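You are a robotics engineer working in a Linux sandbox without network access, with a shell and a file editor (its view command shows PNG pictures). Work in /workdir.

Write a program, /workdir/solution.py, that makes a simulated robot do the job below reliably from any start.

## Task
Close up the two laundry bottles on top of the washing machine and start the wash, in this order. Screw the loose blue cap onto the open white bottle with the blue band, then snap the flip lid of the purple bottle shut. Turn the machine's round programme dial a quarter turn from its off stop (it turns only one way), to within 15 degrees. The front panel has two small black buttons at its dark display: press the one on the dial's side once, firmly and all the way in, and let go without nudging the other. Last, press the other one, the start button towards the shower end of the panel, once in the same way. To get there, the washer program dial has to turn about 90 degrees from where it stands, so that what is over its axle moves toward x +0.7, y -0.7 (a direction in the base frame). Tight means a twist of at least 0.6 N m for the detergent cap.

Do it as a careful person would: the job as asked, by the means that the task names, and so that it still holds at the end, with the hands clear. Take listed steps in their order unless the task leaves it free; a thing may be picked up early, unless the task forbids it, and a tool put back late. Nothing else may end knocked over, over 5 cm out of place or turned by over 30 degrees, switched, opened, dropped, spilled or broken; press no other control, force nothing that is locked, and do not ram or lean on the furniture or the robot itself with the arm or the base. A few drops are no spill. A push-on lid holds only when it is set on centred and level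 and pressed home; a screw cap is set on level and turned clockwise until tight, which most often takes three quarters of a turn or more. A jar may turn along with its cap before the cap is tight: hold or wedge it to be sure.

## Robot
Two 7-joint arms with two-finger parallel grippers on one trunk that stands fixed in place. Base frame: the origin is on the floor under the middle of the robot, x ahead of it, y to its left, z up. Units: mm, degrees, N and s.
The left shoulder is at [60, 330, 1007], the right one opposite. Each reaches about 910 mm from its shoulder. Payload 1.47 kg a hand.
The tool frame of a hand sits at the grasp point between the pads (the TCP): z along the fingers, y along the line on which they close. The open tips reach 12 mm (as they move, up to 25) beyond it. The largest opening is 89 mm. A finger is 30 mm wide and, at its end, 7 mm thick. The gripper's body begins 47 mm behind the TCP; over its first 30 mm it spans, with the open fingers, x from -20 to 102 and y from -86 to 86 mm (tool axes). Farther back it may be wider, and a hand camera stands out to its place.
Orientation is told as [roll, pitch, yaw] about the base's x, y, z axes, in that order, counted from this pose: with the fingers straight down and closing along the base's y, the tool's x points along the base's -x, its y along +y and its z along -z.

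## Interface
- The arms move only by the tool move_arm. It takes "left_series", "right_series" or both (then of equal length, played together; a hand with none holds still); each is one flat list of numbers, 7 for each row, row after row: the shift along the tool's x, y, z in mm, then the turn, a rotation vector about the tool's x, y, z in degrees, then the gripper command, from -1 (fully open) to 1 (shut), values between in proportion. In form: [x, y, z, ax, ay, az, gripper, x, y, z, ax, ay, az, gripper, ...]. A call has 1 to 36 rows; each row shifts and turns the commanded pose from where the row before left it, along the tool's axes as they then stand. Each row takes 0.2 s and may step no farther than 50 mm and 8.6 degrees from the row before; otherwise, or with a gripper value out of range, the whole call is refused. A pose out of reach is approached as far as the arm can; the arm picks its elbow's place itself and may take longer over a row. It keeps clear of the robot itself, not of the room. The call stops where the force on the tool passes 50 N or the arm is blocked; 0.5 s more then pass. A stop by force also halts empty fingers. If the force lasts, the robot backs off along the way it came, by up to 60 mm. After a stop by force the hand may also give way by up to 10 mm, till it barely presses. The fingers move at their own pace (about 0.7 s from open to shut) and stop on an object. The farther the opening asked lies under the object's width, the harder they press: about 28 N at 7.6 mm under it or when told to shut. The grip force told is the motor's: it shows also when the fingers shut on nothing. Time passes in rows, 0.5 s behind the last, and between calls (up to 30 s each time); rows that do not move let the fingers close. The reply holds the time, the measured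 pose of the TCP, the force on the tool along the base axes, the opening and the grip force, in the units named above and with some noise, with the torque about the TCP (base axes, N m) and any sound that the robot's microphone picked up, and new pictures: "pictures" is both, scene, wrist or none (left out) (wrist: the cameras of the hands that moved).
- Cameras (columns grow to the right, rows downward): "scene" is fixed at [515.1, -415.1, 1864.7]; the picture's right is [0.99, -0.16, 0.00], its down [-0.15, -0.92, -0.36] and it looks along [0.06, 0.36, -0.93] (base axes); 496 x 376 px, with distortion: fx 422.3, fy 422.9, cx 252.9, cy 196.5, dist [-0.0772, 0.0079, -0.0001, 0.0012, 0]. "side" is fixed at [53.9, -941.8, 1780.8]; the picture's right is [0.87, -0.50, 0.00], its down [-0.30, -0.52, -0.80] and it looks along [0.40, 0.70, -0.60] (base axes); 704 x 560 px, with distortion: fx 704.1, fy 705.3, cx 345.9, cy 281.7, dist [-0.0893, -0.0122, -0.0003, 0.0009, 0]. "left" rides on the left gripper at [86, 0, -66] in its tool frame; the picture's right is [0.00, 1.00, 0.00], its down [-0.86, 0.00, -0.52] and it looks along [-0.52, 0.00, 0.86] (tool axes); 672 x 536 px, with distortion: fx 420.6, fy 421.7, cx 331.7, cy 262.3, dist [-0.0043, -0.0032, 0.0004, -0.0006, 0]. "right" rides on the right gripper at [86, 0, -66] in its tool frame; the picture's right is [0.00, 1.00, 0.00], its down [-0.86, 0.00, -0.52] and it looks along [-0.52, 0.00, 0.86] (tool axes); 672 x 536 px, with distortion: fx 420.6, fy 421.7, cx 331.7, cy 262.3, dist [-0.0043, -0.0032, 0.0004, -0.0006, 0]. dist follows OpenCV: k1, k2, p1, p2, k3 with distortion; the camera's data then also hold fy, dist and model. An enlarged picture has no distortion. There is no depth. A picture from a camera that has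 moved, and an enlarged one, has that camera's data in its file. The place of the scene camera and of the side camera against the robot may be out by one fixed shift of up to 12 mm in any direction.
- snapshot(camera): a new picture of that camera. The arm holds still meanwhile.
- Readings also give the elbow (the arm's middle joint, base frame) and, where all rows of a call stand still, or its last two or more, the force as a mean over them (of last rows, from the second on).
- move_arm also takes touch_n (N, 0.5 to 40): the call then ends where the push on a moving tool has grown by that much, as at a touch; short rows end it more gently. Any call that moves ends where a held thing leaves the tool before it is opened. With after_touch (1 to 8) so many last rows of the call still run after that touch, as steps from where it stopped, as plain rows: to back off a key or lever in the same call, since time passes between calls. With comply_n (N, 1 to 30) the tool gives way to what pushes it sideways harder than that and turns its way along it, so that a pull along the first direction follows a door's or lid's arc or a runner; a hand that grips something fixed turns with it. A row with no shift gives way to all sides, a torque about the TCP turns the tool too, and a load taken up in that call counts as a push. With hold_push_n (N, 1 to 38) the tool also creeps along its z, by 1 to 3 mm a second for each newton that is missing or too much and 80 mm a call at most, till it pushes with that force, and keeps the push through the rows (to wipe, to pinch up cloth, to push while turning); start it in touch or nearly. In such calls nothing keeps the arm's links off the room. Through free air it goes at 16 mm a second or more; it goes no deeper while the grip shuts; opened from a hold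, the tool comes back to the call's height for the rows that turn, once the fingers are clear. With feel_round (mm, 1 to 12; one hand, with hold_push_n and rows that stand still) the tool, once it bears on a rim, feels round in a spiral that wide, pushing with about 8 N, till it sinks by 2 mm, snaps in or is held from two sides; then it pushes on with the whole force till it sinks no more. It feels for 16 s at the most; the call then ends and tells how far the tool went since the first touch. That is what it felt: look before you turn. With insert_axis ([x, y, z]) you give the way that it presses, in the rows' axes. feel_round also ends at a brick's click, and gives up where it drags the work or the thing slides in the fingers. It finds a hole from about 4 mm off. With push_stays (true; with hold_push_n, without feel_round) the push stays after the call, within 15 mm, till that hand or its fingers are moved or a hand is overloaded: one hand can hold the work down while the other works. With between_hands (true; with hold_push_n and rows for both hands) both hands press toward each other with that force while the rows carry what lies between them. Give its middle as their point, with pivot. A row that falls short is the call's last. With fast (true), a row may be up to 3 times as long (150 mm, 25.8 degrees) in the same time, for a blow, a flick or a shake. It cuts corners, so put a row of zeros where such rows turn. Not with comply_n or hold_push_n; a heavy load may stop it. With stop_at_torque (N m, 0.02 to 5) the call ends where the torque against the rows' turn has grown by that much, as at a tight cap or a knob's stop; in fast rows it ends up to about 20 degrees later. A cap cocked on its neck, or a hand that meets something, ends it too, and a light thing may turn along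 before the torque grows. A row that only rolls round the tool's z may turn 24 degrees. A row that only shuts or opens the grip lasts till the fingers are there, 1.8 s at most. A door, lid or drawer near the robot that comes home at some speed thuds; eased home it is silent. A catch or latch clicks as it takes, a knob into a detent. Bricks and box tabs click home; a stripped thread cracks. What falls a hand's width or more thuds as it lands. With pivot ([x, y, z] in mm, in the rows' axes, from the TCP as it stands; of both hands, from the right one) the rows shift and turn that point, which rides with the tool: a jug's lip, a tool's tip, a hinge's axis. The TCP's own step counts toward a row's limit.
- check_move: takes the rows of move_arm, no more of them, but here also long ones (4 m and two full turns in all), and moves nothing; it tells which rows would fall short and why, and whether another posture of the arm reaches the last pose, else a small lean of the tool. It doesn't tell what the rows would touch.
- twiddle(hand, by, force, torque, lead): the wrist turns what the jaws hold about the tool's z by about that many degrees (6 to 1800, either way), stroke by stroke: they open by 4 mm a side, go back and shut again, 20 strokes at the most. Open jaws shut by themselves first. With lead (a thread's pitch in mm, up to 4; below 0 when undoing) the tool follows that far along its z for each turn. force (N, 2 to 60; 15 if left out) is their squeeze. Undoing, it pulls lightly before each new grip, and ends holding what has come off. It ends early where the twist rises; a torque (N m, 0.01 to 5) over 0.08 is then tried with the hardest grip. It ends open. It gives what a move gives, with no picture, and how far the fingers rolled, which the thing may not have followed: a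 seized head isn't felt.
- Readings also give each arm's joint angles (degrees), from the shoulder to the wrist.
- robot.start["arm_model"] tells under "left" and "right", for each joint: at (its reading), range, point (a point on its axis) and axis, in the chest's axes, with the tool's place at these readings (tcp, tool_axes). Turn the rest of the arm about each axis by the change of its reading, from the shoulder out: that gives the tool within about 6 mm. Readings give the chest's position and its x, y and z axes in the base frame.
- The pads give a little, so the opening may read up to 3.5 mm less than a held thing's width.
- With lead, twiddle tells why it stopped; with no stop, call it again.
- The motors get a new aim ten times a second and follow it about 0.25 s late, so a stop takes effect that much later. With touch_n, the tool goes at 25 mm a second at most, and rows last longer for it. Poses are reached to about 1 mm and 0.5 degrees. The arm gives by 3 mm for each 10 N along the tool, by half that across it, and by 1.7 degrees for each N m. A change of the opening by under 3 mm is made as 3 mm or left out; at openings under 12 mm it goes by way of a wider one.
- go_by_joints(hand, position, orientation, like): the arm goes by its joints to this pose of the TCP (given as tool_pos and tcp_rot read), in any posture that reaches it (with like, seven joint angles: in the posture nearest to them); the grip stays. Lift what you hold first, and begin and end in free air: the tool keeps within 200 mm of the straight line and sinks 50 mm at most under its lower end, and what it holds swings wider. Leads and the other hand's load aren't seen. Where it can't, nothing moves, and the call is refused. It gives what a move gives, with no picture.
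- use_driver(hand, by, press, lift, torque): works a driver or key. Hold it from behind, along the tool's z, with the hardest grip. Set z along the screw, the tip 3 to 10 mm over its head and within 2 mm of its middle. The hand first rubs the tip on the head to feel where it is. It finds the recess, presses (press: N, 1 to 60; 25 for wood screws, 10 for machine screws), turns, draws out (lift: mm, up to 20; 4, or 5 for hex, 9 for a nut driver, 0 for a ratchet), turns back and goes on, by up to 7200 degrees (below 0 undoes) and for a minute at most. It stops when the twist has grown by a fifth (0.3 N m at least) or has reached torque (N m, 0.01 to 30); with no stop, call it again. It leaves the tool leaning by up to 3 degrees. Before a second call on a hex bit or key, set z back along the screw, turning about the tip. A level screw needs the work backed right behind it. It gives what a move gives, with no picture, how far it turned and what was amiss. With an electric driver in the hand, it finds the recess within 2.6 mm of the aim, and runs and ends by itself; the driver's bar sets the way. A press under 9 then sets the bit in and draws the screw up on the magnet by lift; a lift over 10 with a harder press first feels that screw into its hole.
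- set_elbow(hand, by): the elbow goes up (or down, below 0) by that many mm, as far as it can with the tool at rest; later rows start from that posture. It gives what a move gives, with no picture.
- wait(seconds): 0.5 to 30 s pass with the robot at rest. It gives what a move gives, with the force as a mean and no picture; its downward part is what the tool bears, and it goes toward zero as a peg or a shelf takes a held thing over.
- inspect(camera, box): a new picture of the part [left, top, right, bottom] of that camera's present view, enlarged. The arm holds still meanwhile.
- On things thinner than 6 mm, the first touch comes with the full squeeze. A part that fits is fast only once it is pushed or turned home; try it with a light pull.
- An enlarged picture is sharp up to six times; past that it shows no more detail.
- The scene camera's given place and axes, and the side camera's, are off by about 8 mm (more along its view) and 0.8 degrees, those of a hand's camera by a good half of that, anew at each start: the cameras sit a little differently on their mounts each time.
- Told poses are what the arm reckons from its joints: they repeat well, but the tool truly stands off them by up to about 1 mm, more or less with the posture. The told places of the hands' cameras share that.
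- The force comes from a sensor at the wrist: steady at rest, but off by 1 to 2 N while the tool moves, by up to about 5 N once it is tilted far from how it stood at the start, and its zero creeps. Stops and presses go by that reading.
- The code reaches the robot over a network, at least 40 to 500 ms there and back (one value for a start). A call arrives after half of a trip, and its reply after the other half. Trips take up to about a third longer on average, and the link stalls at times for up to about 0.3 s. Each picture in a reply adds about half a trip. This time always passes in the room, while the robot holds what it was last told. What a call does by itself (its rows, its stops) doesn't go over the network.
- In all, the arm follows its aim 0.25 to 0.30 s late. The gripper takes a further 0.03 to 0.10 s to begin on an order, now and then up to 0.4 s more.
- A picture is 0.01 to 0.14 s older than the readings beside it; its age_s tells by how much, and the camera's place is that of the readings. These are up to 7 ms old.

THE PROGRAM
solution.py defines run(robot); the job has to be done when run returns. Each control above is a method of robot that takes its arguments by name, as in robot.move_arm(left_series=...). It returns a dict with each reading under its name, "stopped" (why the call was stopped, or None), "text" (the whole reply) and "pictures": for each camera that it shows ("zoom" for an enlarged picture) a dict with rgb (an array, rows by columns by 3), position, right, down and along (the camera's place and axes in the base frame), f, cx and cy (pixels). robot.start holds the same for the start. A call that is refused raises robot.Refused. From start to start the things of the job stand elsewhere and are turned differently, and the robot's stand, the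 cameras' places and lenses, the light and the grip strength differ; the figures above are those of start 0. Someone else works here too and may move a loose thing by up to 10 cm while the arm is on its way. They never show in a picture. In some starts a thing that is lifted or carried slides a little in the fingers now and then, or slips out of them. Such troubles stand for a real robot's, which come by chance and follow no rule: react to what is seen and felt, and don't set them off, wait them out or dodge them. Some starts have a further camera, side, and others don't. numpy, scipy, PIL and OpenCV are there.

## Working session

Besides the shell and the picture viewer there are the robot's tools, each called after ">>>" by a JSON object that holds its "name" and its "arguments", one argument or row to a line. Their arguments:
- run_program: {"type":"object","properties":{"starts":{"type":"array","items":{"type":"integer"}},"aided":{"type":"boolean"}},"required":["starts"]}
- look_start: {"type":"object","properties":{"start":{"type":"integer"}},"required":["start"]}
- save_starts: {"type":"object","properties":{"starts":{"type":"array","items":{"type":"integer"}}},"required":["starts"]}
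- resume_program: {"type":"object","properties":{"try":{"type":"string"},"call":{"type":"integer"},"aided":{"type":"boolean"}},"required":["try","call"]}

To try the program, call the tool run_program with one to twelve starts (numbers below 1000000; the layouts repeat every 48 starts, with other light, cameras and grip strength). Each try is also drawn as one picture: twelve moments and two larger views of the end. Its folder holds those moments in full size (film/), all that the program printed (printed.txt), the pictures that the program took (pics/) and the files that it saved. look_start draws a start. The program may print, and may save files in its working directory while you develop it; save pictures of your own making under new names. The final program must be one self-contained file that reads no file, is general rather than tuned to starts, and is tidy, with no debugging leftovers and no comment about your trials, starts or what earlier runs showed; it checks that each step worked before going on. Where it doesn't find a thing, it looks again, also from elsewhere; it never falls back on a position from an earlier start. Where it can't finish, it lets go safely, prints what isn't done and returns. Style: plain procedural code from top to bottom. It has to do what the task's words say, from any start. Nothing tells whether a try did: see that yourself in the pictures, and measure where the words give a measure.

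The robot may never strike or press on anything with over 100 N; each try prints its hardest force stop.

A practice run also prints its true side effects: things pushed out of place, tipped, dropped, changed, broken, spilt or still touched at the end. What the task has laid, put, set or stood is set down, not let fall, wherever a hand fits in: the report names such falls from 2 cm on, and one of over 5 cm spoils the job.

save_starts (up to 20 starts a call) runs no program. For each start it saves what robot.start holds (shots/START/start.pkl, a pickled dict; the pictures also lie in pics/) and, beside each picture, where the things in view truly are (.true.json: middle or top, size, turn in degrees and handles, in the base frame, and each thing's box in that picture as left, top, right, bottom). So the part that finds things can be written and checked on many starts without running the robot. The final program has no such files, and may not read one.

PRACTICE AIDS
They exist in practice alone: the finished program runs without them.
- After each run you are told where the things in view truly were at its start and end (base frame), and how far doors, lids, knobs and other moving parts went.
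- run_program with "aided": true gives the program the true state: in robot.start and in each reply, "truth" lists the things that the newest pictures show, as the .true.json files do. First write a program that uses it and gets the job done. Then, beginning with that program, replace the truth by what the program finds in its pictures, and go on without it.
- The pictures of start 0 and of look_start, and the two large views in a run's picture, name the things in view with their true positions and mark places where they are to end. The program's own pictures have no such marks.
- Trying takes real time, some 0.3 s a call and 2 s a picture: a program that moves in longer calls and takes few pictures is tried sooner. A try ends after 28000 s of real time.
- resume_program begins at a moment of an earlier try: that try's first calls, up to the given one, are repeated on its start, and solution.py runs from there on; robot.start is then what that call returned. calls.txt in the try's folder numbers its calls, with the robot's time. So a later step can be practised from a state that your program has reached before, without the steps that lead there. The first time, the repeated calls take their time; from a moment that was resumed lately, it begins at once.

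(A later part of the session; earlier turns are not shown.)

```bash
cd /workdir && cat p1_core.py
```

```text
"""Close both laundry bottles on the washing machine and start the wash.

Millimetres, degrees, newtons. Once the washer is found, all geometry is in its frame: the origin is on the
floor under the dial's axle, x runs along the panel towards the shower, y into the machine, z up.
Poses are 4 x 4 matrices.
"""
from types import SimpleNamespace

import cv2
import numpy as np
from scipy.ndimage import map_coordinates
from scipy.optimize import least_squares
from scipy.sparse.csgraph import dijkstra
from scipy.spatial.transform import Rotation

HANDS = ("left", "right")
X, Y, Z = np.eye(3)
FULL_OPENING = 89.0

# Dimensions of the washer.
TOP = 850.0
TOP_SIDES, TOP_DEPTH = (-297.0, 297.0), 335.0
DISPLAY = (106.5, 275.0), (742.0, 824.0)
DIAL, DIAL_SECTIONS = np.array([0, -20, 783.0]), [(-7, 22.5), (-3, 25.7), (3, 25.7), (6, 23)]
BUTTONS = {"temperature": np.array([135, -2.5, 758]), "start": np.array([248, -2.5, 758])}

# Dimensions of the things on it, each measured from the middle of its foot.
CAP_RADIUS, CAP_HEIGHT = 20.9, 22.0
BOTTLE_RADIUS, BAND, STRIPE = 40.0, (20.0, 35.0), 110.0
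MOUTH_RADIUS, MOUTH_HEIGHT, CAP_SEAT, PITCH = 16.3, 190.0, 175.0, 4.0
PURPLE_SECTIONS = [(112, 46, 28.4), (155, 46, 28.4), (212.5, 29.5, 18)]
COLLAR_RADIUS, COLLAR = 18.4, (213.0, 231.0)
HINGE, LID, LID_OPEN = np.array([0, 18.8, 233]), (234.7, 240.0), 120.0

# A hand's camera in the tool frame, and the edges of one open finger that it sees: two ends, number of samples.
MOUNT = np.array([[0, -0.85584, -0.51724, 86.64], [1, 0, 0, 0], [0, -0.51724, 0.85584, -66.51], [0, 0, 0, 1]])
FINGER_EDGES = [((13.66, 52.35, 10.79), (13.68, 52.40, -0.19), 8), ((13.69, 53.42, -6.19), (13.73, 53.50, -21.16), 10),
                ((13.36, 51.50, 12.61), (13.36, 48.50, 12.61), 4), ((10.99, 44.53, 12.00), (-10.01, 44.56, 11.99), 12),
                ((-15.05, 44.34, 5.97), (-15.07, 44.28, -20.04), 14)]

# Furniture round the washer: name, lowest corner, highest corner, rounding.
FURNITURE = [
    ("washer", (-298, -4, 0), (300, 600, TOP), 0),
    ("door", (-90, -35, 0), (90, 0, 734), 0),
    ("door", (-170, -50, 0), (170, 0, 716), 0),
    ("door", (-265, -60, 0), (265, 0, 670), 0),
    ("dial", (-18, -22, 765), (18, 0, 801), 8),
    ("shelves", (-322, 335, 0), (342, 600, 2200), 0),
    ("handles", (-45, 290, 1460), (75, 335, 1690), 0),
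    ("jar", (204, 270, TOP), (204, 270, 975), 50),
    ("shower", (350, -440, 0), (1500, 700, 2200), 0),
    ("wall", (-2000, 560, 0), (2000, 900, 2500), 0),
    ("wall", (-2000, -1500, 0), (2000, -960, 2500), 0),
    ("wall", (-2000, -1500, 0), (-1120, 900, 2500), 0),
    ("floor", (-2000, -2000, 0), (2000, 2000, 560), 0),
]
# The robot's table, mast and head, and the space behind it, in the base frame.
TRUNK = [((-110, -455, 0), (165, 455, 740), 0), ((-70, 0, 0), (-70, 0, 1700), 35),
         ((-70, -40, 1620), (40, 40, 1900), 70), ((-900, -900, 0), (-290, 900, 2500), 0)]
# Rows of spheres that cover the right arm with all joints at zero (the left is its mirror image),
# measured from the shoulder: link, first centre, last centre, radius, count.
ARM_SPHERES = [
    (0, (0, 0, -200), (0, 0, 0), 66, 4), (1, (0, 80, 0), (0, 75, 70), 58, 2), (1, (0, 35, 115), (0, 0, 135), 54, 2),
    (1, (0, 0, 180), (0, 0, 180), 48, 1), (2, (0, 5, 225), (45, 30, 288), 52, 3),
    (2, (52, -20, 293), (52, -20, 293), 48, 1), (3, (52, -65, 293), (52, -112, 293), 48, 2),
    (3, (15, -112, 332), (-25, -105, 372), 50, 2), (3, (-25, -55, 380), (-25, 8, 385), 52, 2),
    (3, (-25, 0, 435), (-25, 0, 480), 48, 2), (4, (-25, -35, 520), (-25, -55, 590), 42, 3),
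    (4, (-25, -50, 635), (-25, 25, 635), 43, 3), (5, (-65, 0, 635), (-101, 0, 635), 44, 2),
    (5, (-101, 0, 670), (-101, 0, 740), 43, 3)]
PAD_SPHERES = 16
JOINT_WEIGHT = np.array([1.0, 1.0, 0.8, 0.8, 0.5, 0.5, 0.25])
TRAVEL_MARGIN = 30.0
STROKE, TIGHT = 90, 0.68

now = SimpleNamespace()


class Trouble(Exception):
    """A step could not be done."""


# ------------------------------------------------------------------ geometry

def unit(vector):
    return np.asarray(vector, float) / np.linalg.norm(vector)


def placed(pose, points):
    return np.asarray(points, float) @ pose[:3, :3].T + pose[:3, 3]


def shift(vector):
    pose = np.eye(4)
    pose[:3, 3] = vector
    return pose


def turn(axis, degrees, centre=(0, 0, 0)):
    pose = np.eye(4)
    pose[:3, :3] = Rotation.from_rotvec(unit(axis) * np.radians(degrees)).as_matrix()
    pose[:3, 3] = centre - pose[:3, :3] @ centre
    return pose


def aimed(point, heading, dip, roll=0.0):
    """Tool pose at a point. With all angles zero it points along +y with its camera on top;
    heading turns it towards +x, dip points it down and roll turns it about its fingers."""
    level = np.eye(4)
    level[:3, :3] = np.stack([Z, X, Y], 1)
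    return shift(point) @ turn(Z, -heading) @ turn(X, -dip) @ level @ turn(Z, roll)


def backed(pose, distance):
    return pose @ shift((0, 0, -distance))


def raised(pose, height):
    return shift((0, 0, height)) @ pose


def between(start, end, step=20.0, angle=5.0):
    """Poses along the straight move from start (left out) to end; both may be stacks of poses."""
    start, end = np.broadcast_arrays(start, end)
    move = end[..., :3, 3] - start[..., :3, 3]
    spin = Rotation.from_matrix(end[..., :3, :3] @ np.swapaxes(start[..., :3, :3], -1, -2)).as_rotvec()
    count = int(np.ceil(max(1, np.linalg.norm(move, axis=-1).max() / step,
                            np.degrees(np.linalg.norm(spin, axis=-1).max()) / angle)))
    poses = np.repeat(start[None], count, 0)
    for pose, part in zip(poses, np.arange(1, count + 1) / count):
        pose[..., :3, 3] += move * part
        pose[..., :3, :3] = Rotation.from_rotvec(spin * part).as_matrix() @ start[..., :3, :3]
    return list(poses)


def ring(centre, radius, first=X, second=Y, count=48):
    angle = np.linspace(0, 2 * np.pi, count, endpoint=False)[:, None]
    return centre + radius * (np.cos(angle) * first + np.sin(angle) * second)


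def apart(one, other):
    return np.linalg.norm((np.asarray(one) - other)[..., :2], axis=-1)


# ------------------------------------------------------------------ readings

def to_washer():
    return np.linalg.inv(now.washer)


def tool(hand):
    pose = shift(now.reading[hand + "_tool_pos"])
    pose[:3, :3] = Rotation.from_euler("xyz", now.reading[hand + "_tcp_rot"], degrees=True).as_matrix()
    return to_washer() @ pose @ turn(Y, 180)


def joints(hand):
    return np.array(now.reading[hand + "_joint angles"], float)


def opening(hand):
    return now.reading[hand + "_grip_width"]


def force(hand):
    return to_washer()[:3, :3] @ now.reading[hand + "_ft_force"]


def torque(hand):
    return to_washer()[:3, :3] @ now.reading[hand + "_ft_torque"]


def other_hand(hand):
    return HANDS[1 - HANDS.index(hand)]


def shoulder(hand):
    return placed(to_washer(), now.arms[hand].points[0, :3])


# ------------------------------------------------------------------ arm model

def read_arm(start, hand):
    model = start["arm_model"][hand]
    chest = shift(start["chest position"])
    chest[:3, :3] = np.transpose(start["chest axes"])
    points = placed(chest, model["point"])
    axes = np.array([unit(chest[:3, :3] @ axis) for axis in model["axis"]])
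    twists = np.zeros((7, 4, 4))
    twists[:, :3, :3] = np.cross(np.eye(3), axes[:, None])
    twists[:, :3, 3] = np.cross(points, axes)
    tcp = shift(model["tcp"])
    tcp[:3, :3] = Rotation.from_matrix(np.transpose(model["tool_axes"])).as_matrix()
    arm = SimpleNamespace(at=np.array(model["at"]), limits=np.array(model["range"]), twists=twists, axes=axes,
                          points=np.c_[points, np.ones(7)], tcp=chest @ tcp)
    at_zero = link_poses(arm, np.zeros((1, 7)), np.eye(4))[0]
    mirror = [1, -1 if hand == "left" else 1, 1]
    spheres = [(link, placed(np.linalg.inv(at_zero[link]), points[0] + centre * mirror), radius)
               for link, first, last, radius, count in ARM_SPHERES for centre in np.linspace(first, last, count)]
    arm.links, arm.centres, arm.radii = (np.array(column) for column in zip(*spheres))
    return arm


def link_poses(arm, postures, frame):
    angle = np.radians(postures - arm.at)[..., None, None]
    poses = np.eye(4) + np.sin(angle) * arm.twists + (1 - np.cos(angle)) * (arm.twists @ arm.twists)
    for link in range(7):
        frame = poses[:, link] = frame @ poses[:, link]
    return poses


def tool_poses(hand, postures):
    arm = now.arms[hand]
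    return link_poses(arm, np.atleast_2d(postures), to_washer())[:, 6] @ arm.tcp


def solve(hand, goals, postures, rounds):
    """Least joint motion from each posture to its goal pose. Returns the postures and which ones got there."""
    arm, frame = now.arms[hand], to_washer()
    postures = postures.copy()
    goals = np.broadcast_to(goals, (len(postures), 4, 4))
    active = np.arange(len(postures))
    for _ in range(rounds):
        links = link_poses(arm, postures[active], frame)
        pose, goal = links[:, 6] @ arm.tcp, goals[active]
        spin = Rotation.from_matrix(goal[:, :3, :3] @ pose[:, :3, :3].transpose(0, 2, 1)).as_rotvec()
        error = np.c_[goal[:, :3, 3] - pose[:, :3, 3], 200 * spin]
        off = np.linalg.norm(error, axis=1) > 0.7
        active, links, pose, error = active[off], links[off], pose[off], error[off]
        if not len(active):
            break
        axes = np.einsum("nlij,lj->nli", links[..., :3, :3], arm.axes)
        levers = pose[:, None, :3, 3] - np.einsum("nlij,lj->nli", links[..., :3, :], arm.points)
        jacobian = np.concatenate([np.cross(axes, levers), 200 * axes], 2)
        damped = jacobian.transpose(0, 2, 1) @ jacobian + 60 * np.eye(6)
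        change = np.degrees(jacobian @ np.linalg.solve(damped, error[..., None]))[..., 0]
        change *= np.minimum(1, 20 / np.abs(change).max(1, keepdims=True))
        postures[active] = np.clip(postures[active] + change, arm.limits[:, 0] + 5, arm.limits[:, 1] - 5)
    return postures, ~np.isin(np.arange(len(postures)), active)


def tip_reach(width):
    """How far the fingertips stand beyond the TCP at an opening."""
    return np.sqrt(55 ** 2 - (width / 2 - 9) ** 2) - 30


def hand_spheres(width):
    """Spheres (x, y, z, radius) that cover a hand, in its tool frame; the fingers' ends come first."""
    half, tip = width / 2, tip_reach(width)
    pads = [(x, side * (half + 4), tip - back, 7) for side in (-1, 1) for x in (-9, 9) for back in (6, 16, 26, 36)]
    links = [(0, side * y, z, radius) for side in (-1, 1)
             for y, z, radius in ((half + 10, tip - 50, 17), (half + 24, tip - 72, 19), (half / 2 + 32, -80, 20))]
    body = [(0, y, -66, 21) for y in (-30, 0, 30)] + [(0, y, z, 37) for y in (-17, 17) for z in (-88, -118)]
    camera = [(92, 0, -78, 24), (62, 0, -103, 15), (-44, -10, -97, 25), (-44, 10, -97, 25)]
    return np.array(pads + links + body + camera, float)


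def body_spheres(hand, postures, width):
    """Centres (posture, sphere, 3), radii and link numbers of the spheres of hand and arm."""
    arm, spheres = now.arms[hand], hand_spheres(width)
    links = np.r_[np.full(len(spheres), 6), arm.links]
    centres = np.r_[placed(arm.tcp, spheres[:, :3]), arm.centres]
    poses = link_poses(arm, postures, to_washer())
    moved = np.empty((len(postures), len(links), 3))
    for link in range(7):
        moved[:, links == link] = centres[links == link] @ poses[:, link, :3, :3].transpose(0, 2, 1) \
            + poses[:, link, None, :3, 3]
    return moved, np.r_[spheres[:, 3], arm.radii], links


def loose_things():
    """The things on the washer in the form of FURNITURE. Till all are found, the whole top counts as taken."""
    cap_top = MOUTH_HEIGHT if now.cap_height is None else now.cap_height + CAP_HEIGHT
    lid = placed(lid_pose(now.lid_angle), LID[0] * Z)
    capsules = {"bottle": [((0, 0, 0), 115, 41), ((0, 0, 0), cap_top - 10, 24)], "cap": [((0, 0, 0), 4, 26)],
                "purple": [((-18, 0, 0), 165, 30), ((18, 0, 0), 165, 30), ((0, 0, 0), 190, 32), (lid, 0, 24)]}
    boxes = [(name, placed(pose, foot), placed(pose, foot) + length * Z, radius)
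             for name, pose in now.things.items() for foot, length, radius in capsules.get(name, ())]
    if not {"bottle", "purple"} <= set(now.things):
        boxes.append(("unknown", (TOP_SIDES[0], 0, TOP), (TOP_SIDES[1], TOP_DEPTH, TOP + 280), 0))
    return boxes


def box_distance(points, low, high):
    outside = points - np.clip(points, low, high)
    return np.sqrt(np.einsum("...i,...i", outside, outside))


def sphere_gaps(centres, radii, others, other_radii):
    square = (centres ** 2).sum(-1)[..., None] + (others ** 2).sum(-1)[..., None, :] \
        - 2 * centres @ np.swapaxes(others, -1, -2)
    return np.sqrt(np.maximum(square, 0)) - radii[:, None] - other_radii


def clearance(hand, postures, width=None, touch=(), ignore=()):
    """Smallest gap between the arm and anything else, for each posture.
    The fingers' ends may meet the things named in touch; those named in ignore are left out."""
    centres, radii, links = body_spheres(hand, np.atleast_2d(postures), opening(hand) if width is None else width)
    gaps = np.full(centres.shape[:2], np.inf)
    for name, low, high, rounding in FURNITURE + loose_things():
        if name not in ignore:
            part = slice(PAD_SPHERES if name in touch else 0, None)
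            gaps[:, part] = np.minimum(gaps[:, part], box_distance(centres[:, part], low, high) - rounding)
    in_base = placed(now.washer, centres)
    for low, high, rounding in TRUNK:
        gaps = np.minimum(gaps, box_distance(in_base, low, high) - rounding - 10)
    gaps = (gaps - radii)[:, links > 0].min(1)
    if "other arm" not in ignore:
        other = other_hand(hand)
        others, spare = body_spheres(other, joints(other)[None], opening(other)), 8 * (links < 6)
        gaps = np.minimum(gaps, sphere_gaps(centres, radii + spare, others[0][0], others[1] + spare).min((1, 2)))
    hand_end = (links == 6) & (np.arange(len(links)) >= PAD_SPHERES // 2)
    for far, near, spare in ((links >= 4, links <= 1, 10), (links == 6, (links == 2) | (links == 3), 5),
                             (hand_end & (radii < 30), links == 4, -10)):
        gaps = np.minimum(gaps, sphere_gaps(centres[:, far], radii[far], centres[:, near], radii[near]).min((1, 2))
                          - spare)
    return gaps


# ------------------------------------------------------------------ planning

def trace(hand, postures, waypoints, **shape):
    """Follow straight tool moves through the waypoints (posture, waypoint, 4, 4) as the arm would.
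    Returns the last postures and, for each, the least clearance (-inf if it falls short) and joint reserve."""
    limits, postures = now.arms[hand].limits, postures.copy()
    gaps, reserve = np.full(len(postures), np.inf), np.full(len(postures), np.inf)
    last = tool_poses(hand, postures)
    for waypoint in np.swapaxes(waypoints, 0, 1):
        for poses in between(last, waypoint):
            alive = np.flatnonzero(gaps > 0)
            if not len(alive):
                return postures, gaps, reserve
            after, reached = solve(hand, poses[alive], postures[alive], 8)
            reached &= np.abs(after - postures[alive]).max(1) < 22
            postures[alive] = after
            gaps[alive] = np.where(reached, np.minimum(gaps[alive], clearance(hand, after, **shape)), -np.inf)
            to_limit = np.minimum(after - limits[:, 0], limits[:, 1] - after).min(1)
            reserve[alive] = np.minimum(reserve[alive], np.minimum(to_limit, after[:, 3] - 12))
        last = waypoint
    return postures, gaps, reserve


def choose(hand, routes, costs=0.0, least=6.0, **shape):
    """Plans that run one of the routes (lists of tool poses), the best first: it keeps clearest of everything and
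    begins near the present posture. The other arm counts only while it holds something; else it can make way."""
    routes, limits, here = np.array(routes), now.arms[hand].limits, joints(hand)
    costs = np.broadcast_to(costs, len(routes))
    aside = () if now.holding[other_hand(hand)] else ("other arm",)
    wrists = routes[..., :3, 3] - 247 * routes[..., :3, 2]
    in_reach = np.flatnonzero((np.linalg.norm(wrists - shoulder(hand), axis=-1) < 700).all(1))
    if not len(in_reach):
        return []
    index = np.tile(in_reach, max(4, 600 // len(in_reach)))
    spread = now.random.choice([15, 40, 80], (len(index), 1)) * (np.arange(len(index)) >= len(in_reach))[:, None]
    seeds = np.clip(here + spread * now.random.normal(size=(len(index), 7)), limits[:, 0] + 20, limits[:, 1] - 20)
    entries, reached = solve(hand, routes[index, 0], seeds, 40)
    entry_gaps = clearance(hand, entries, ignore=aside)
    keep = reached & (entry_gaps > least)
    if not keep.any():
        return []
    index, entries, entry_gaps = index[keep], entries[keep], entry_gaps[keep]
    _, gaps, reserve = trace(hand, entries, routes[index], **{**shape, "ignore": shape.get("ignore", ()) + aside})
    effort = np.linalg.norm((entries - here) * JOINT_WEIGHT, axis=1)
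    score = (np.minimum(gaps, 20) + 0.3 * np.minimum(np.minimum(gaps, entry_gaps), 40) + 0.6 * np.minimum(reserve, 25)
             - 0.07 * effort - costs[index])
    order = [i for i in np.argsort(-score) if gaps[i] > least and reserve[i] > 6]
    return [SimpleNamespace(hand=hand, route=routes[index[i]], entry=entries[i], score=score[i], gap=gaps[i],
                            reserve=reserve[i], shape=shape) for i in order[:6]]


def choose_among(hands, routes, *arguments, **shape):
    plans = [plan for hand in hands for plan in choose(hand, routes, *arguments, **shape)]
    return sorted(plans, key=lambda plan: -plan.score)


def joint_steps(start, end, step):
    count = max(1, int(np.ceil(np.abs((end - start) * [1, 1, 1, 1, 1, 1, 0.4]).max() / step)))
    return np.linspace(start, end, count + 1)[1:]


def joint_way(hand, goal):
    """Postures that lead clear of everything to the goal posture (shortest way in a random roadmap), or None."""
    ends, limits = np.array([joints(hand), goal]), now.arms[hand].limits
    end_gaps = clearance(hand, ends)

    def spare(postures):
        from_ends = np.linalg.norm((postures[:, None] - ends) * JOINT_WEIGHT, axis=2)
        return clearance(hand, postures) - np.minimum(TRAVEL_MARGIN, (end_gaps - 2 + 0.5 * from_ends).min(1))

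    for spread in (12, 25, 45):
        nodes = ends[0] + now.random.random((400, 1)) * (ends[1] - ends[0]) + now.random.normal(0, spread, (400, 7))
        nodes = np.clip(nodes, limits[:, 0] + 12, limits[:, 1] - 12)
        nodes = np.r_[ends, nodes[spare(nodes) > 5][:80]]
        length = np.linalg.norm((nodes[:, None] - nodes) * JOINT_WEIGHT, axis=2) ** 1.1 + 8
        checked = set()
        for _ in range(200):
            before = dijkstra(length, indices=1, return_predecessors=True)[1]
            if before[0] < 0:
                break
            way = [0]
            while way[-1] != 1:
                way.append(before[way[-1]])
            for edge in zip(way, way[1:]):
                if edge not in checked and spare(joint_steps(*nodes[list(edge)], 2.5)).min() < 0:
                    length[edge] = length[edge[::-1]] = 0
                    break
                checked.add(edge)
            else:
                return nodes[way]
    return None


# ------------------------------------------------------------------ moving

def call(control, **arguments):
    now.reading = {**now.reading, "pictures": {}, "heard": "", **getattr(now.robot, control)(**arguments)}
    return now.reading


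def play(hand, rows, **options):
    """Run rows of tool steps (x, y, z, ax, ay, az) at the hand's present grip. Returns why they stopped, or None."""
    for first in range(0, len(rows), 36):
        series = [float(value) for row in rows[first:first + 36] for value in (*row, now.grip[hand])]
        if call("move_arm", **{hand + "_series": series}, **options)["stopped"]:
            return now.reading["stopped"]
    return None


def glide(hand, *waypoints, step=30.0, angle=7.0, **options):
    """Move the tool in straight lines through the waypoints. Returns why it stopped, or None."""
    poses = [tool(hand)]
    for waypoint in waypoints:
        poses += between(poses[-1], waypoint, step, angle)
    steps = [np.linalg.inv(before) @ after for before, after in zip(poses, poses[1:])]
    rows = [np.r_[each[:3, 3], Rotation.from_matrix(each[:3, :3]).as_rotvec(degrees=True)] for each in steps]
    return play(hand, rows, **options)


def set_opening(hand, width, **options):
    now.grip[hand] = 1 - 2 * width / FULL_OPENING
    return play(hand, np.zeros((2, 6)), **options)


def walk(hand, way):
    """Go along a joint way in short steps; in long ones the arm may settle for quite another posture."""
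    if way is None:
        return False
    for posture in np.concatenate([joint_steps(start, end, 10) for start, end in zip(way, way[1:])]):
        pose = now.washer @ tool_poses(hand, posture)[0] @ turn(Y, 180)
        angles = Rotation.from_matrix(pose[:3, :3]).as_euler("xyz", degrees=True)
        try:
            call("go_by_joints", hand=hand, position=pose[:3, 3].tolist(), orientation=angles.tolist(),
                 like=posture.tolist())
        except now.robot.Refused:
            return False
        if now.reading["stopped"] or np.abs(joints(hand) - posture).max() > 12:
            return False
    return True


def runs_well(plan, posture):
    """Whether the plan's route can be run from a posture about as well as planned, with the other arm where it is."""
    _, gap, reserve = trace(plan.hand, posture[None], plan.route[None], **plan.shape)
    return gap[0] > min(0.8 * plan.gap, 20) and reserve[0] > min(0.8 * plan.reserve, 15)


def go_to(plan):
    """Bring the hand to the first pose of a plan: straight if that will do, else by a way round."""
    hand = plan.hand
    end, gap, reserve = trace(hand, joints(hand)[None], plan.route[None, :1])
    end_gap = min(clearance(hand, [joints(hand), plan.entry]).min() - 2, TRAVEL_MARGIN)
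    if gap[0] > max(end_gap, 0) and reserve[0] > 6 and runs_well(plan, end[0]):
        if glide(hand, plan.route[0]):
            return False
    elif not runs_well(plan, plan.entry) or not walk(hand, joint_way(hand, plan.entry)):
        return False
    return np.abs(tool(hand) - plan.route[0]).max() < 3 and runs_well(plan, joints(hand))


def park(hand):
    """Take an arm back to its own side of the robot."""
    side = 1 if hand == "left" else -1
    poses = [to_washer() @ aimed((ahead, side * out, 1270), heading, 90)
             for ahead in (240, 300) for out in (400, 470) for heading in range(0, 360, 45)]
    return any(go_to(plan) for plan in choose(hand, [[pose] for pose in poses], least=20))


def enter(plans):
    """Bring a hand to the first pose of the best plan that it finds a way to, and return that plan."""
    parked = set()
    for plan in plans:
        other = other_hand(plan.hand)
        if go_to(plan):
            return plan
        if not now.holding[other] and other not in parked:
            parked.add(other)
            if park(other) and go_to(plan):
                return plan
    raise Trouble("the arms find no clear way there")


def begin(robot):
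    now.robot, now.reading, now.random = robot, robot.start, np.random.default_rng(0)
    now.washer, now.things, now.cap_height, now.lid_angle = np.eye(4), {}, None, LID_OPEN
    now.arms = {hand: read_arm(robot.start, hand) for hand in HANDS}
    now.grip, now.holding = dict.fromkeys(HANDS, -1.0), dict.fromkeys(HANDS)
    now.mounts, now.mount_fit, now.brightest = {}, dict.fromkeys(HANDS, 0.55), {}
    for hand in HANDS:
        calibrate(hand, robot.start["pictures"][hand])
```

```bash
cd /workdir && cat p4_job.py
```

```text
# ------------------------------------------------------------------ taking hold

def move(hand, *waypoints, **options):
    if glide(hand, *waypoints, **options):
        raise Trouble("the " + hand + " hand was stopped on its way")


def approach(name, hands, routes, costs=0.0, **shape):
    """Bring a hand before a thing on one of the routes (given in the thing's frame), looking at it from the first
    two poses and starting over if it has been moved. Returns the hand and the route as the thing now stands."""
    for _ in range(5):
        planned = now.things[name]
        plan = enter(choose_among(hands, planned @ np.array(routes), costs, **shape))
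        hand, route = plan.hand, plan.route
        for stage in (0, 1):
            if stage and glide(hand, route[1]):
                break
            seen = look(hand, name)
            route = now.things[name] @ np.linalg.inv(planned) @ plan.route
            if not seen or np.abs(route - plan.route).max() > 12:
                break
        else:
            return hand, route
        move(hand, plan.route[0])
        if not look(hand, name):
            find_again(name)
    raise Trouble("the " + name + " could not be approached")


def find_again(name):
    if name == "panel":
        return find_panel()
    return survey([name], [hand for hand in HANDS if now.holding[hand] != "bottle"])


def take(hand, name, route, widths):
    """Go in from the second pose of a route to the third and grip. Comes out again if that finds nothing to hold."""
    if not glide(hand, route[2], step=8, touch_n=6):
        set_opening(hand, 0)
        if widths[0] < opening(hand) < widths[1]:
            now.holding[hand] = name
            return True
    set_opening(hand, FULL_OPENING)
    move(hand, route[1], route[0])
    return False


def release(hand, width, distance):
    set_opening(hand, width)
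    now.holding[hand] = None
    move(hand, backed(tool(hand), distance))
    set_opening(hand, FULL_OPENING)


def pinch(height, heading, dip):
    """The tool pose that grips a cap or neck, with the fingers' lowest corners just above its lower rim."""
    ahead = 12 * np.cos(np.radians(dip)) - 15 * np.sin(np.radians(dip))
    return turn(Z, -heading) @ aimed((0, ahead, height + 4), 0, dip) @ shift((15, 0, -tip_reach(2 * CAP_RADIUS)))


def way_in(pose, far=110, near=45):
    return [backed(pose, far), backed(pose, near), pose]


# ------------------------------------------------------------------ the white bottle and its cap

def holding_routes():
    grips = [(heading, dip) for heading in range(-40, 141, 12) for dip in (0, 6)]
    return dict(routes=[way_in(aimed((80 - dip) * Z, heading, dip), 120, 70) for heading, dip in grips],
                costs=[0.3 * dip for _, dip in grips], width=FULL_OPENING, ignore=("bottle",))


def screwing_routes():
    grips = [pinch(CAP_SEAT, heading, 90) for heading in range(0, 360, 15)]
    return dict(routes=[way_in(grip, 90) + [grip @ turn(Z, STROKE)] for grip in grips], width=64, touch=("bottle",))


def carrying_routes(way):
    grips = [(heading, dip) for heading in range(-30, 151, 12) for dip in (0, 15, 30, 50, 70)]
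    poses = [pinch(CAP_SEAT - 5, *grip) for grip in grips]
    ends = [shift(way) @ pose for pose in poses]
    return dict(routes=[way_in(pose, 100) + [raised(pose, 8), raised(end, 8), end, backed(end, 70)]
                        for pose, end in zip(poses, ends)],
                costs=[0.1 * abs(dip - 30) for _, dip in grips], width=64, ignore=("bottle",))


def plans_at(pose, hands, routes, **options):
    return choose_among(hands, pose @ np.array(routes), **options)


def room_for_bottle(points):
    """How far the white bottle, standing at each point, would be from the other things and the shelves."""
    return np.min([box_distance(points, low, high) - rounding for name, low, high, rounding in FURNITURE + loose_things()
                   if name in ("cap", "purple", "jar", "shelves")], 0) - BOTTLE_RADIUS


def find_work_spot():
    """The place nearest to the white bottle where one hand can screw while the other holds; and that hand."""
    standing_at = now.things["bottle"]
    place = np.r_[standing_at[:2, 3], TOP + 1]
    grid = np.stack(np.meshgrid(np.arange(-230, 231, 35), np.arange(70, 250, 35), TOP + 1), -1).reshape(-1, 3)
    spots = [spot for spot in grid[np.argsort(apart(grid, place))] if room_for_bottle(spot) > 50
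             and room_for_bottle(line(place, spot, 30)).min() > min(15, room_for_bottle(place) - 2)]
    try:
        for spot, reach, least in [(place, 640, 12)] + [(spot, 615, 20) for spot in spots]:
            for capper in sorted(HANDS, key=lambda hand: apart(shoulder(hand), spot)):
                pose = now.things["bottle"] = shift((*spot[:2], TOP))
                if (apart(shoulder(capper), spot) < reach and apart(shoulder(other_hand(capper)), spot) < reach + 210
                        and plans_at(pose, [capper], least=least, **screwing_routes())
                        and plans_at(pose, [other_hand(capper)], least=least, **holding_routes())
                        and (spot is place or plans_at(standing_at, HANDS, **carrying_routes(spot - place)))):
                    return spot, capper
    finally:
        now.things["bottle"] = standing_at
    raise Trouble("there is no place where both hands reach the white bottle")


def carry_bottle(spot):
    """Take the white bottle by its neck and stand it at a spot. Does nothing if it has been moved meanwhile."""
    place = now.things["bottle"][:3, 3]
    hand, route = approach("bottle", HANDS, **carrying_routes(np.r_[(spot - place)[:2], 0]))
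    if apart(now.things["bottle"][:3, 3], place) > 20:
        return move(hand, route[0])
    set_opening(hand, 64)
    if not take(hand, "bottle", route, (30, 47)):
        return None
    glide(hand, route[3], route[4], step=12)
    glide(hand, raised(tool(hand), -9), step=2, touch_n=6)
    now.things["bottle"] = shift(np.r_[tool(hand)[:2, 3] - route[2][:2, 3], 0]) @ now.things["bottle"]
    release(hand, 64, 70)
    return look(hand, "bottle") or find_again("bottle")


def bring_bottle_in_reach():
    """Returns the hand that is to screw."""
    for _ in range(5):
        spot, capper = find_work_spot()
        if apart(spot, now.things["bottle"][:3, 3]) < 1:
            return capper
        carry_bottle(spot)
    raise Trouble("the white bottle could not be brought within reach")


def cap_in_hand(hand, guess):
    """The held cap's pose in the tool frame as the latest view shows it. It can slide and tilt between the pads."""
    view = SimpleNamespace(**{**vars(now.view), "depth": np.full(now.view.depth.shape, np.inf)})
    pose, met = align(view, tool(hand) @ guess, cap_outline, (4, 0.5, 4, 0, 4, 0), 8)
    print("in hand", round(met, 2), (np.linalg.inv(tool(hand) @ guess) @ pose)[:3, 3], np.round(np.degrees(np.arcsin((np.linalg.inv(tool(hand) @ guess) @ pose)[0, 2])), 1))
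    return np.linalg.inv(tool(hand)) @ pose


def pick_cap(hand):
    """Lift the cap. Returns its pose in the tool frame, with its y along the tool's, and how it first looked there."""
    grips = [(heading, dip) for heading in range(0, 360, 20) for dip in (90, 75, 60, 45)]
    poses = [pinch(0, *grip) for grip in grips]
    for _ in range(3):
        _, route = approach("cap", [hand], [way_in(pose) + [raised(pose, 60)] for pose in poses],
                            [0.5 * (90 - dip) for _, dip in grips], width=64, touch=("cap", "washer"))
        set_opening(hand, 64)
        if take(hand, "cap", route, (38, 47)):
            cap = now.things.pop("cap")
            cap[:3, :3] = np.c_[np.cross(route[2][:3, 1], Z), route[2][:3, 1], Z]
            in_hand = np.linalg.inv(tool(hand)) @ cap
            in_hand[1, 3] = 0
            now.view = snapshot(hand)
            first_seen = cap_in_hand(hand, in_hand)
            glide(hand, route[3], step=15)
            return in_hand, first_seen
    raise Trouble("the cap could not be gripped")


def set_cap_on(hand):
    """Fetch the cap and set it on the bottle's neck. Returns whether it sits there."""
    in_hand, seen = pick_cap(hand)
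    for _ in range(3):
        poses = [turn(Z, angle) @ raised(np.linalg.inv(in_hand), MOUTH_HEIGHT) for angle in range(0, 360, 15)]
        routes = [way_in(pose, 110, 90)[:2] + [raised(pose, 10), raised(pose, -15)] for pose in poses]
        _, route = approach("bottle", [hand], routes, touch=("bottle",))
        if opening(hand) < 38:
            raise Trouble("cap lost")
        slide = cap_in_hand(hand, seen) @ np.linalg.inv(seen)
        in_hand, seen, route = slide @ in_hand, slide @ seen, route @ np.linalg.inv(slide)
        if slide[0, 0] > np.cos(np.radians(4)):
            break
    move(hand, route[2], step=15)
    glide(hand, raised(route[3], -3), step=2, touch_n=3)
    height = (tool(hand) @ in_hand)[2, 3] - TOP
    print("cap height", height)
    if height > CAP_SEAT + 6:
        raise Trouble("cap on rim")
    now.cap_height = CAP_SEAT
    release(hand, 64, 90)
    return look(hand, "bottle")


def screw_cap(capper):
    holder = other_hand(capper)
    for _ in range(3):
        if take(holder, "bottle", approach("bottle", [holder], **holding_routes())[1], (60, 85)):
            break
    else:
        raise Trouble("the white bottle could not be held")
    _, route = approach("bottle", [capper], **screwing_routes())
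    set_opening(capper, 56)
    turned, twist = 0.0, 0.0
    while turned < 1000 and twist < 0.8:
        grip = raised(route[2], -PITCH * min(turned / 360, 1))
        move(capper, grip, step=10, angle=8)
        slack = torque(capper)[2]
        set_opening(capper, 0)
        play(capper, [(0, 0, PITCH * 10 / 360, 0, 0, 10)] * (STROKE // 10), stop_at_torque=0.9)
        twist = torque(capper)[2] - slack
        turned += Rotation.from_matrix(grip[:3, :3].T @ tool(capper)[:3, :3]).as_rotvec(degrees=True)[2]
        print("stroke", turned, twist)
        set_opening(capper, 56)
    release(capper, 56, 90)
    now.cap_height = CAP_SEAT - PITCH
    look(capper, "bottle")
    release(holder, FULL_OPENING, 110)
    if twist < TIGHT:
        raise Trouble("the cap does not come tight")


def cap_white_bottle():
    for _ in range(3):
        capper = bring_bottle_in_reach()
        if set_cap_on(capper):
            return screw_cap(capper)
    raise Trouble("the cap could not be set on")


# ------------------------------------------------------------------ the purple bottle's lid

def lid_route(heading, dip):
    """Shut fingers come in behind the open lid, sweep it over and stop just above its front."""
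    corner = placed(aimed((0, 0, 0), heading, dip), (-15, 7 * np.sign(heading), tip_reach(0)))
    points = [placed(lid_pose(angle), HINGE + (past * np.sign(heading), -lever, 8))
              for angle, lever, past in ((142, 32, 6), (110, 32, 6), (90, 32, 6), (70, 32, 6), (50, 33, 6), (30, 37, 4),
                                         (15, 44, 1))]
    poses = [aimed(point - corner, heading, dip) for point in points]
    return [backed(poses[0], 90), backed(poses[0], 60), *poses, raised(poses[-1], -12), raised(poses[-1], 30),
            backed(raised(poses[-1], 30), 90)]


def shut_lid():
    ways = [(heading, dip) for heading in (50, 65, 80, 95, 110, 125, -55, -75, -95) for dip in (6, 12, 20, 30, 40)]
    hand, route = approach("purple", HANDS, [lid_route(*way) for way in ways],
                           [0.15 * abs(abs(heading) - 90) + 0.15 * abs(dip - 25) for heading, dip in ways],
                           width=0, touch=("purple",))
    set_opening(hand, 0)
    glide(hand, *route[2:-3], step=5, touch_n=6)
    glide(hand, route[-3], step=2, touch_n=4)
    down = tool(hand)[:3, :3].T @ -Z
    for push in (20, 28, 34, 38):
        play(hand, np.zeros((12, 6)), hold_push_n=push, insert_axis=down.tolist())
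        clicked = "click" in now.reading["heard"]
        if clicked:
            break
    move(hand, raised(tool(hand), 20 + 1.2 * push), step=10)
    move(hand, route[-1])
    set_opening(hand, FULL_OPENING)
    now.lid_angle = 0
    if not clicked or not look(hand, "purple"):
        raise Trouble("the lid does not snap shut")


# ------------------------------------------------------------------ the panel

def pointer_angle():
    """Where the dial's red mark points in the latest view, clockwise from straight up."""
    angles = np.radians(np.arange(0, 360, 2))
    spokes = np.c_[np.sin(angles), 0 * angles, np.cos(angles)]
    points = DIAL + DIAL_SECTIONS[0][0] * Y + np.arange(10, 21)[:, None, None] * spokes
    red = np.nan_to_num(lookup(now.view, "red", placed(from_camera(now.view, now.things["panel"]), points))).mean(0)
    if red.max() < 0.1:
        raise Trouble("the dial's mark is not to be seen")
    middle = np.clip(red - 0.5 * red.max(), 0, None) @ spokes
    return np.degrees(np.arctan2(middle[0], middle[2]))


def turn_dial():
    find_panel()
    routes, costs = [], []
    for dip in (0, 15, 30):
        for roll in range(-135, 46, 15):
            grip = turn(Y, roll, DIAL) @ backed(aimed(DIAL, 0, dip), 15)
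            turns = [turn(Y, angle, DIAL) @ grip for angle in (30, 60, 90)]
            routes.append(way_in(grip, 80, 40) + turns + [backed(turns[-1], 70)])
            costs.append(0.15 * dip)
    hand, route = approach("panel", HANDS, routes, costs, least=2, width=66, touch=("dial",))
    before, dial = pointer_angle(), placed(now.things["panel"], DIAL)
    set_opening(hand, 66)
    if not take(hand, "dial", route, (46, 56)):
        raise Trouble("dial not gripped")
    glide(hand, *(turn(now.things["panel"][:3, 1], angle, dial) @ route[2] for angle in range(5, 91, 5)))
    release(hand, 66, 70)
    look(hand, "panel")
    print("dial", before, pointer_angle())


def digits():
    """Which parts of the display are lit in the latest view."""
    points = np.stack(np.meshgrid(np.arange(135, 246, 2), 0, np.arange(778, 816, 2)), -1).reshape(-1, 3)
    return -lookup(now.view, "dark", placed(from_camera(now.view, now.things["panel"]), points))


def press_button(name):
    """Press with one edge of the shut fingers' ends, which lies parallel to the panel."""
    ways = [(roll, tilt) for roll in range(-60, 61, 20) for tilt in (18, 28, 38, 48)]
    poses = [shift(BUTTONS[name]) @ turn(Y, roll) @ aimed((0, 0, 0), 0, tilt) @ shift((-15, 0, -tip_reach(0)))
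             for roll, tilt in ways]
    hand, route = approach("panel", HANDS, [[backed(pose, 110), backed(pose, 70), shift(-10 * Y) @ pose, pose]
                                            for pose in poses],
                           [0.1 * abs(roll) + 0.3 * tilt for roll, tilt in ways], width=0, touch=("washer",))
    set_opening(hand, 0)
    look(hand, "panel")
    before = digits()
    move(hand, route[2], step=15)
    normal = now.things["panel"][:3, 1]
    inward, slack = np.r_[tool(hand)[:3, :3].T @ normal, 0, 0, 0], force(hand)
    depth, push, firm, clicked = 0, 0, 36, False
    while push < firm and depth < 50:
        stopped = play(hand, [1.5 * inward] * (2 if depth else 6))
        depth, push = depth + (3 if depth else 9), (slack - force(hand)) @ normal
        if "click" in now.reading["heard"] and not clicked:
            firm, clicked = np.clip(push + 12, 18, firm), True
        if stopped:
            break
    play(hand, [-depth / 4 * inward] * 4)
    move(hand, route[1])
    look(hand, "panel")
    print("button", name, clicked, np.nanmean(np.abs(digits() - before) > 0.4), np.isnan(before).mean())
    move(hand, route[0])
    set_opening(hand, FULL_OPENING)


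def run(robot):
    begin(robot)
    steps = [("find the washer and the things on it", find_everything), ("screw the cap on", cap_white_bottle),
             ("shut the flip lid", shut_lid), ("turn the dial", turn_dial),
             ("press the temperature button", lambda: press_button("temperature")),
             ("press the start button", lambda: press_button("start"))]
    for number, (_, step) in enumerate(steps):
        try:
            step()
        except Trouble as trouble:
            print("Stopped:", trouble)
            print("Not done:", "; ".join(name for name, _ in steps[number:]))
            return
    print("All done.")
```

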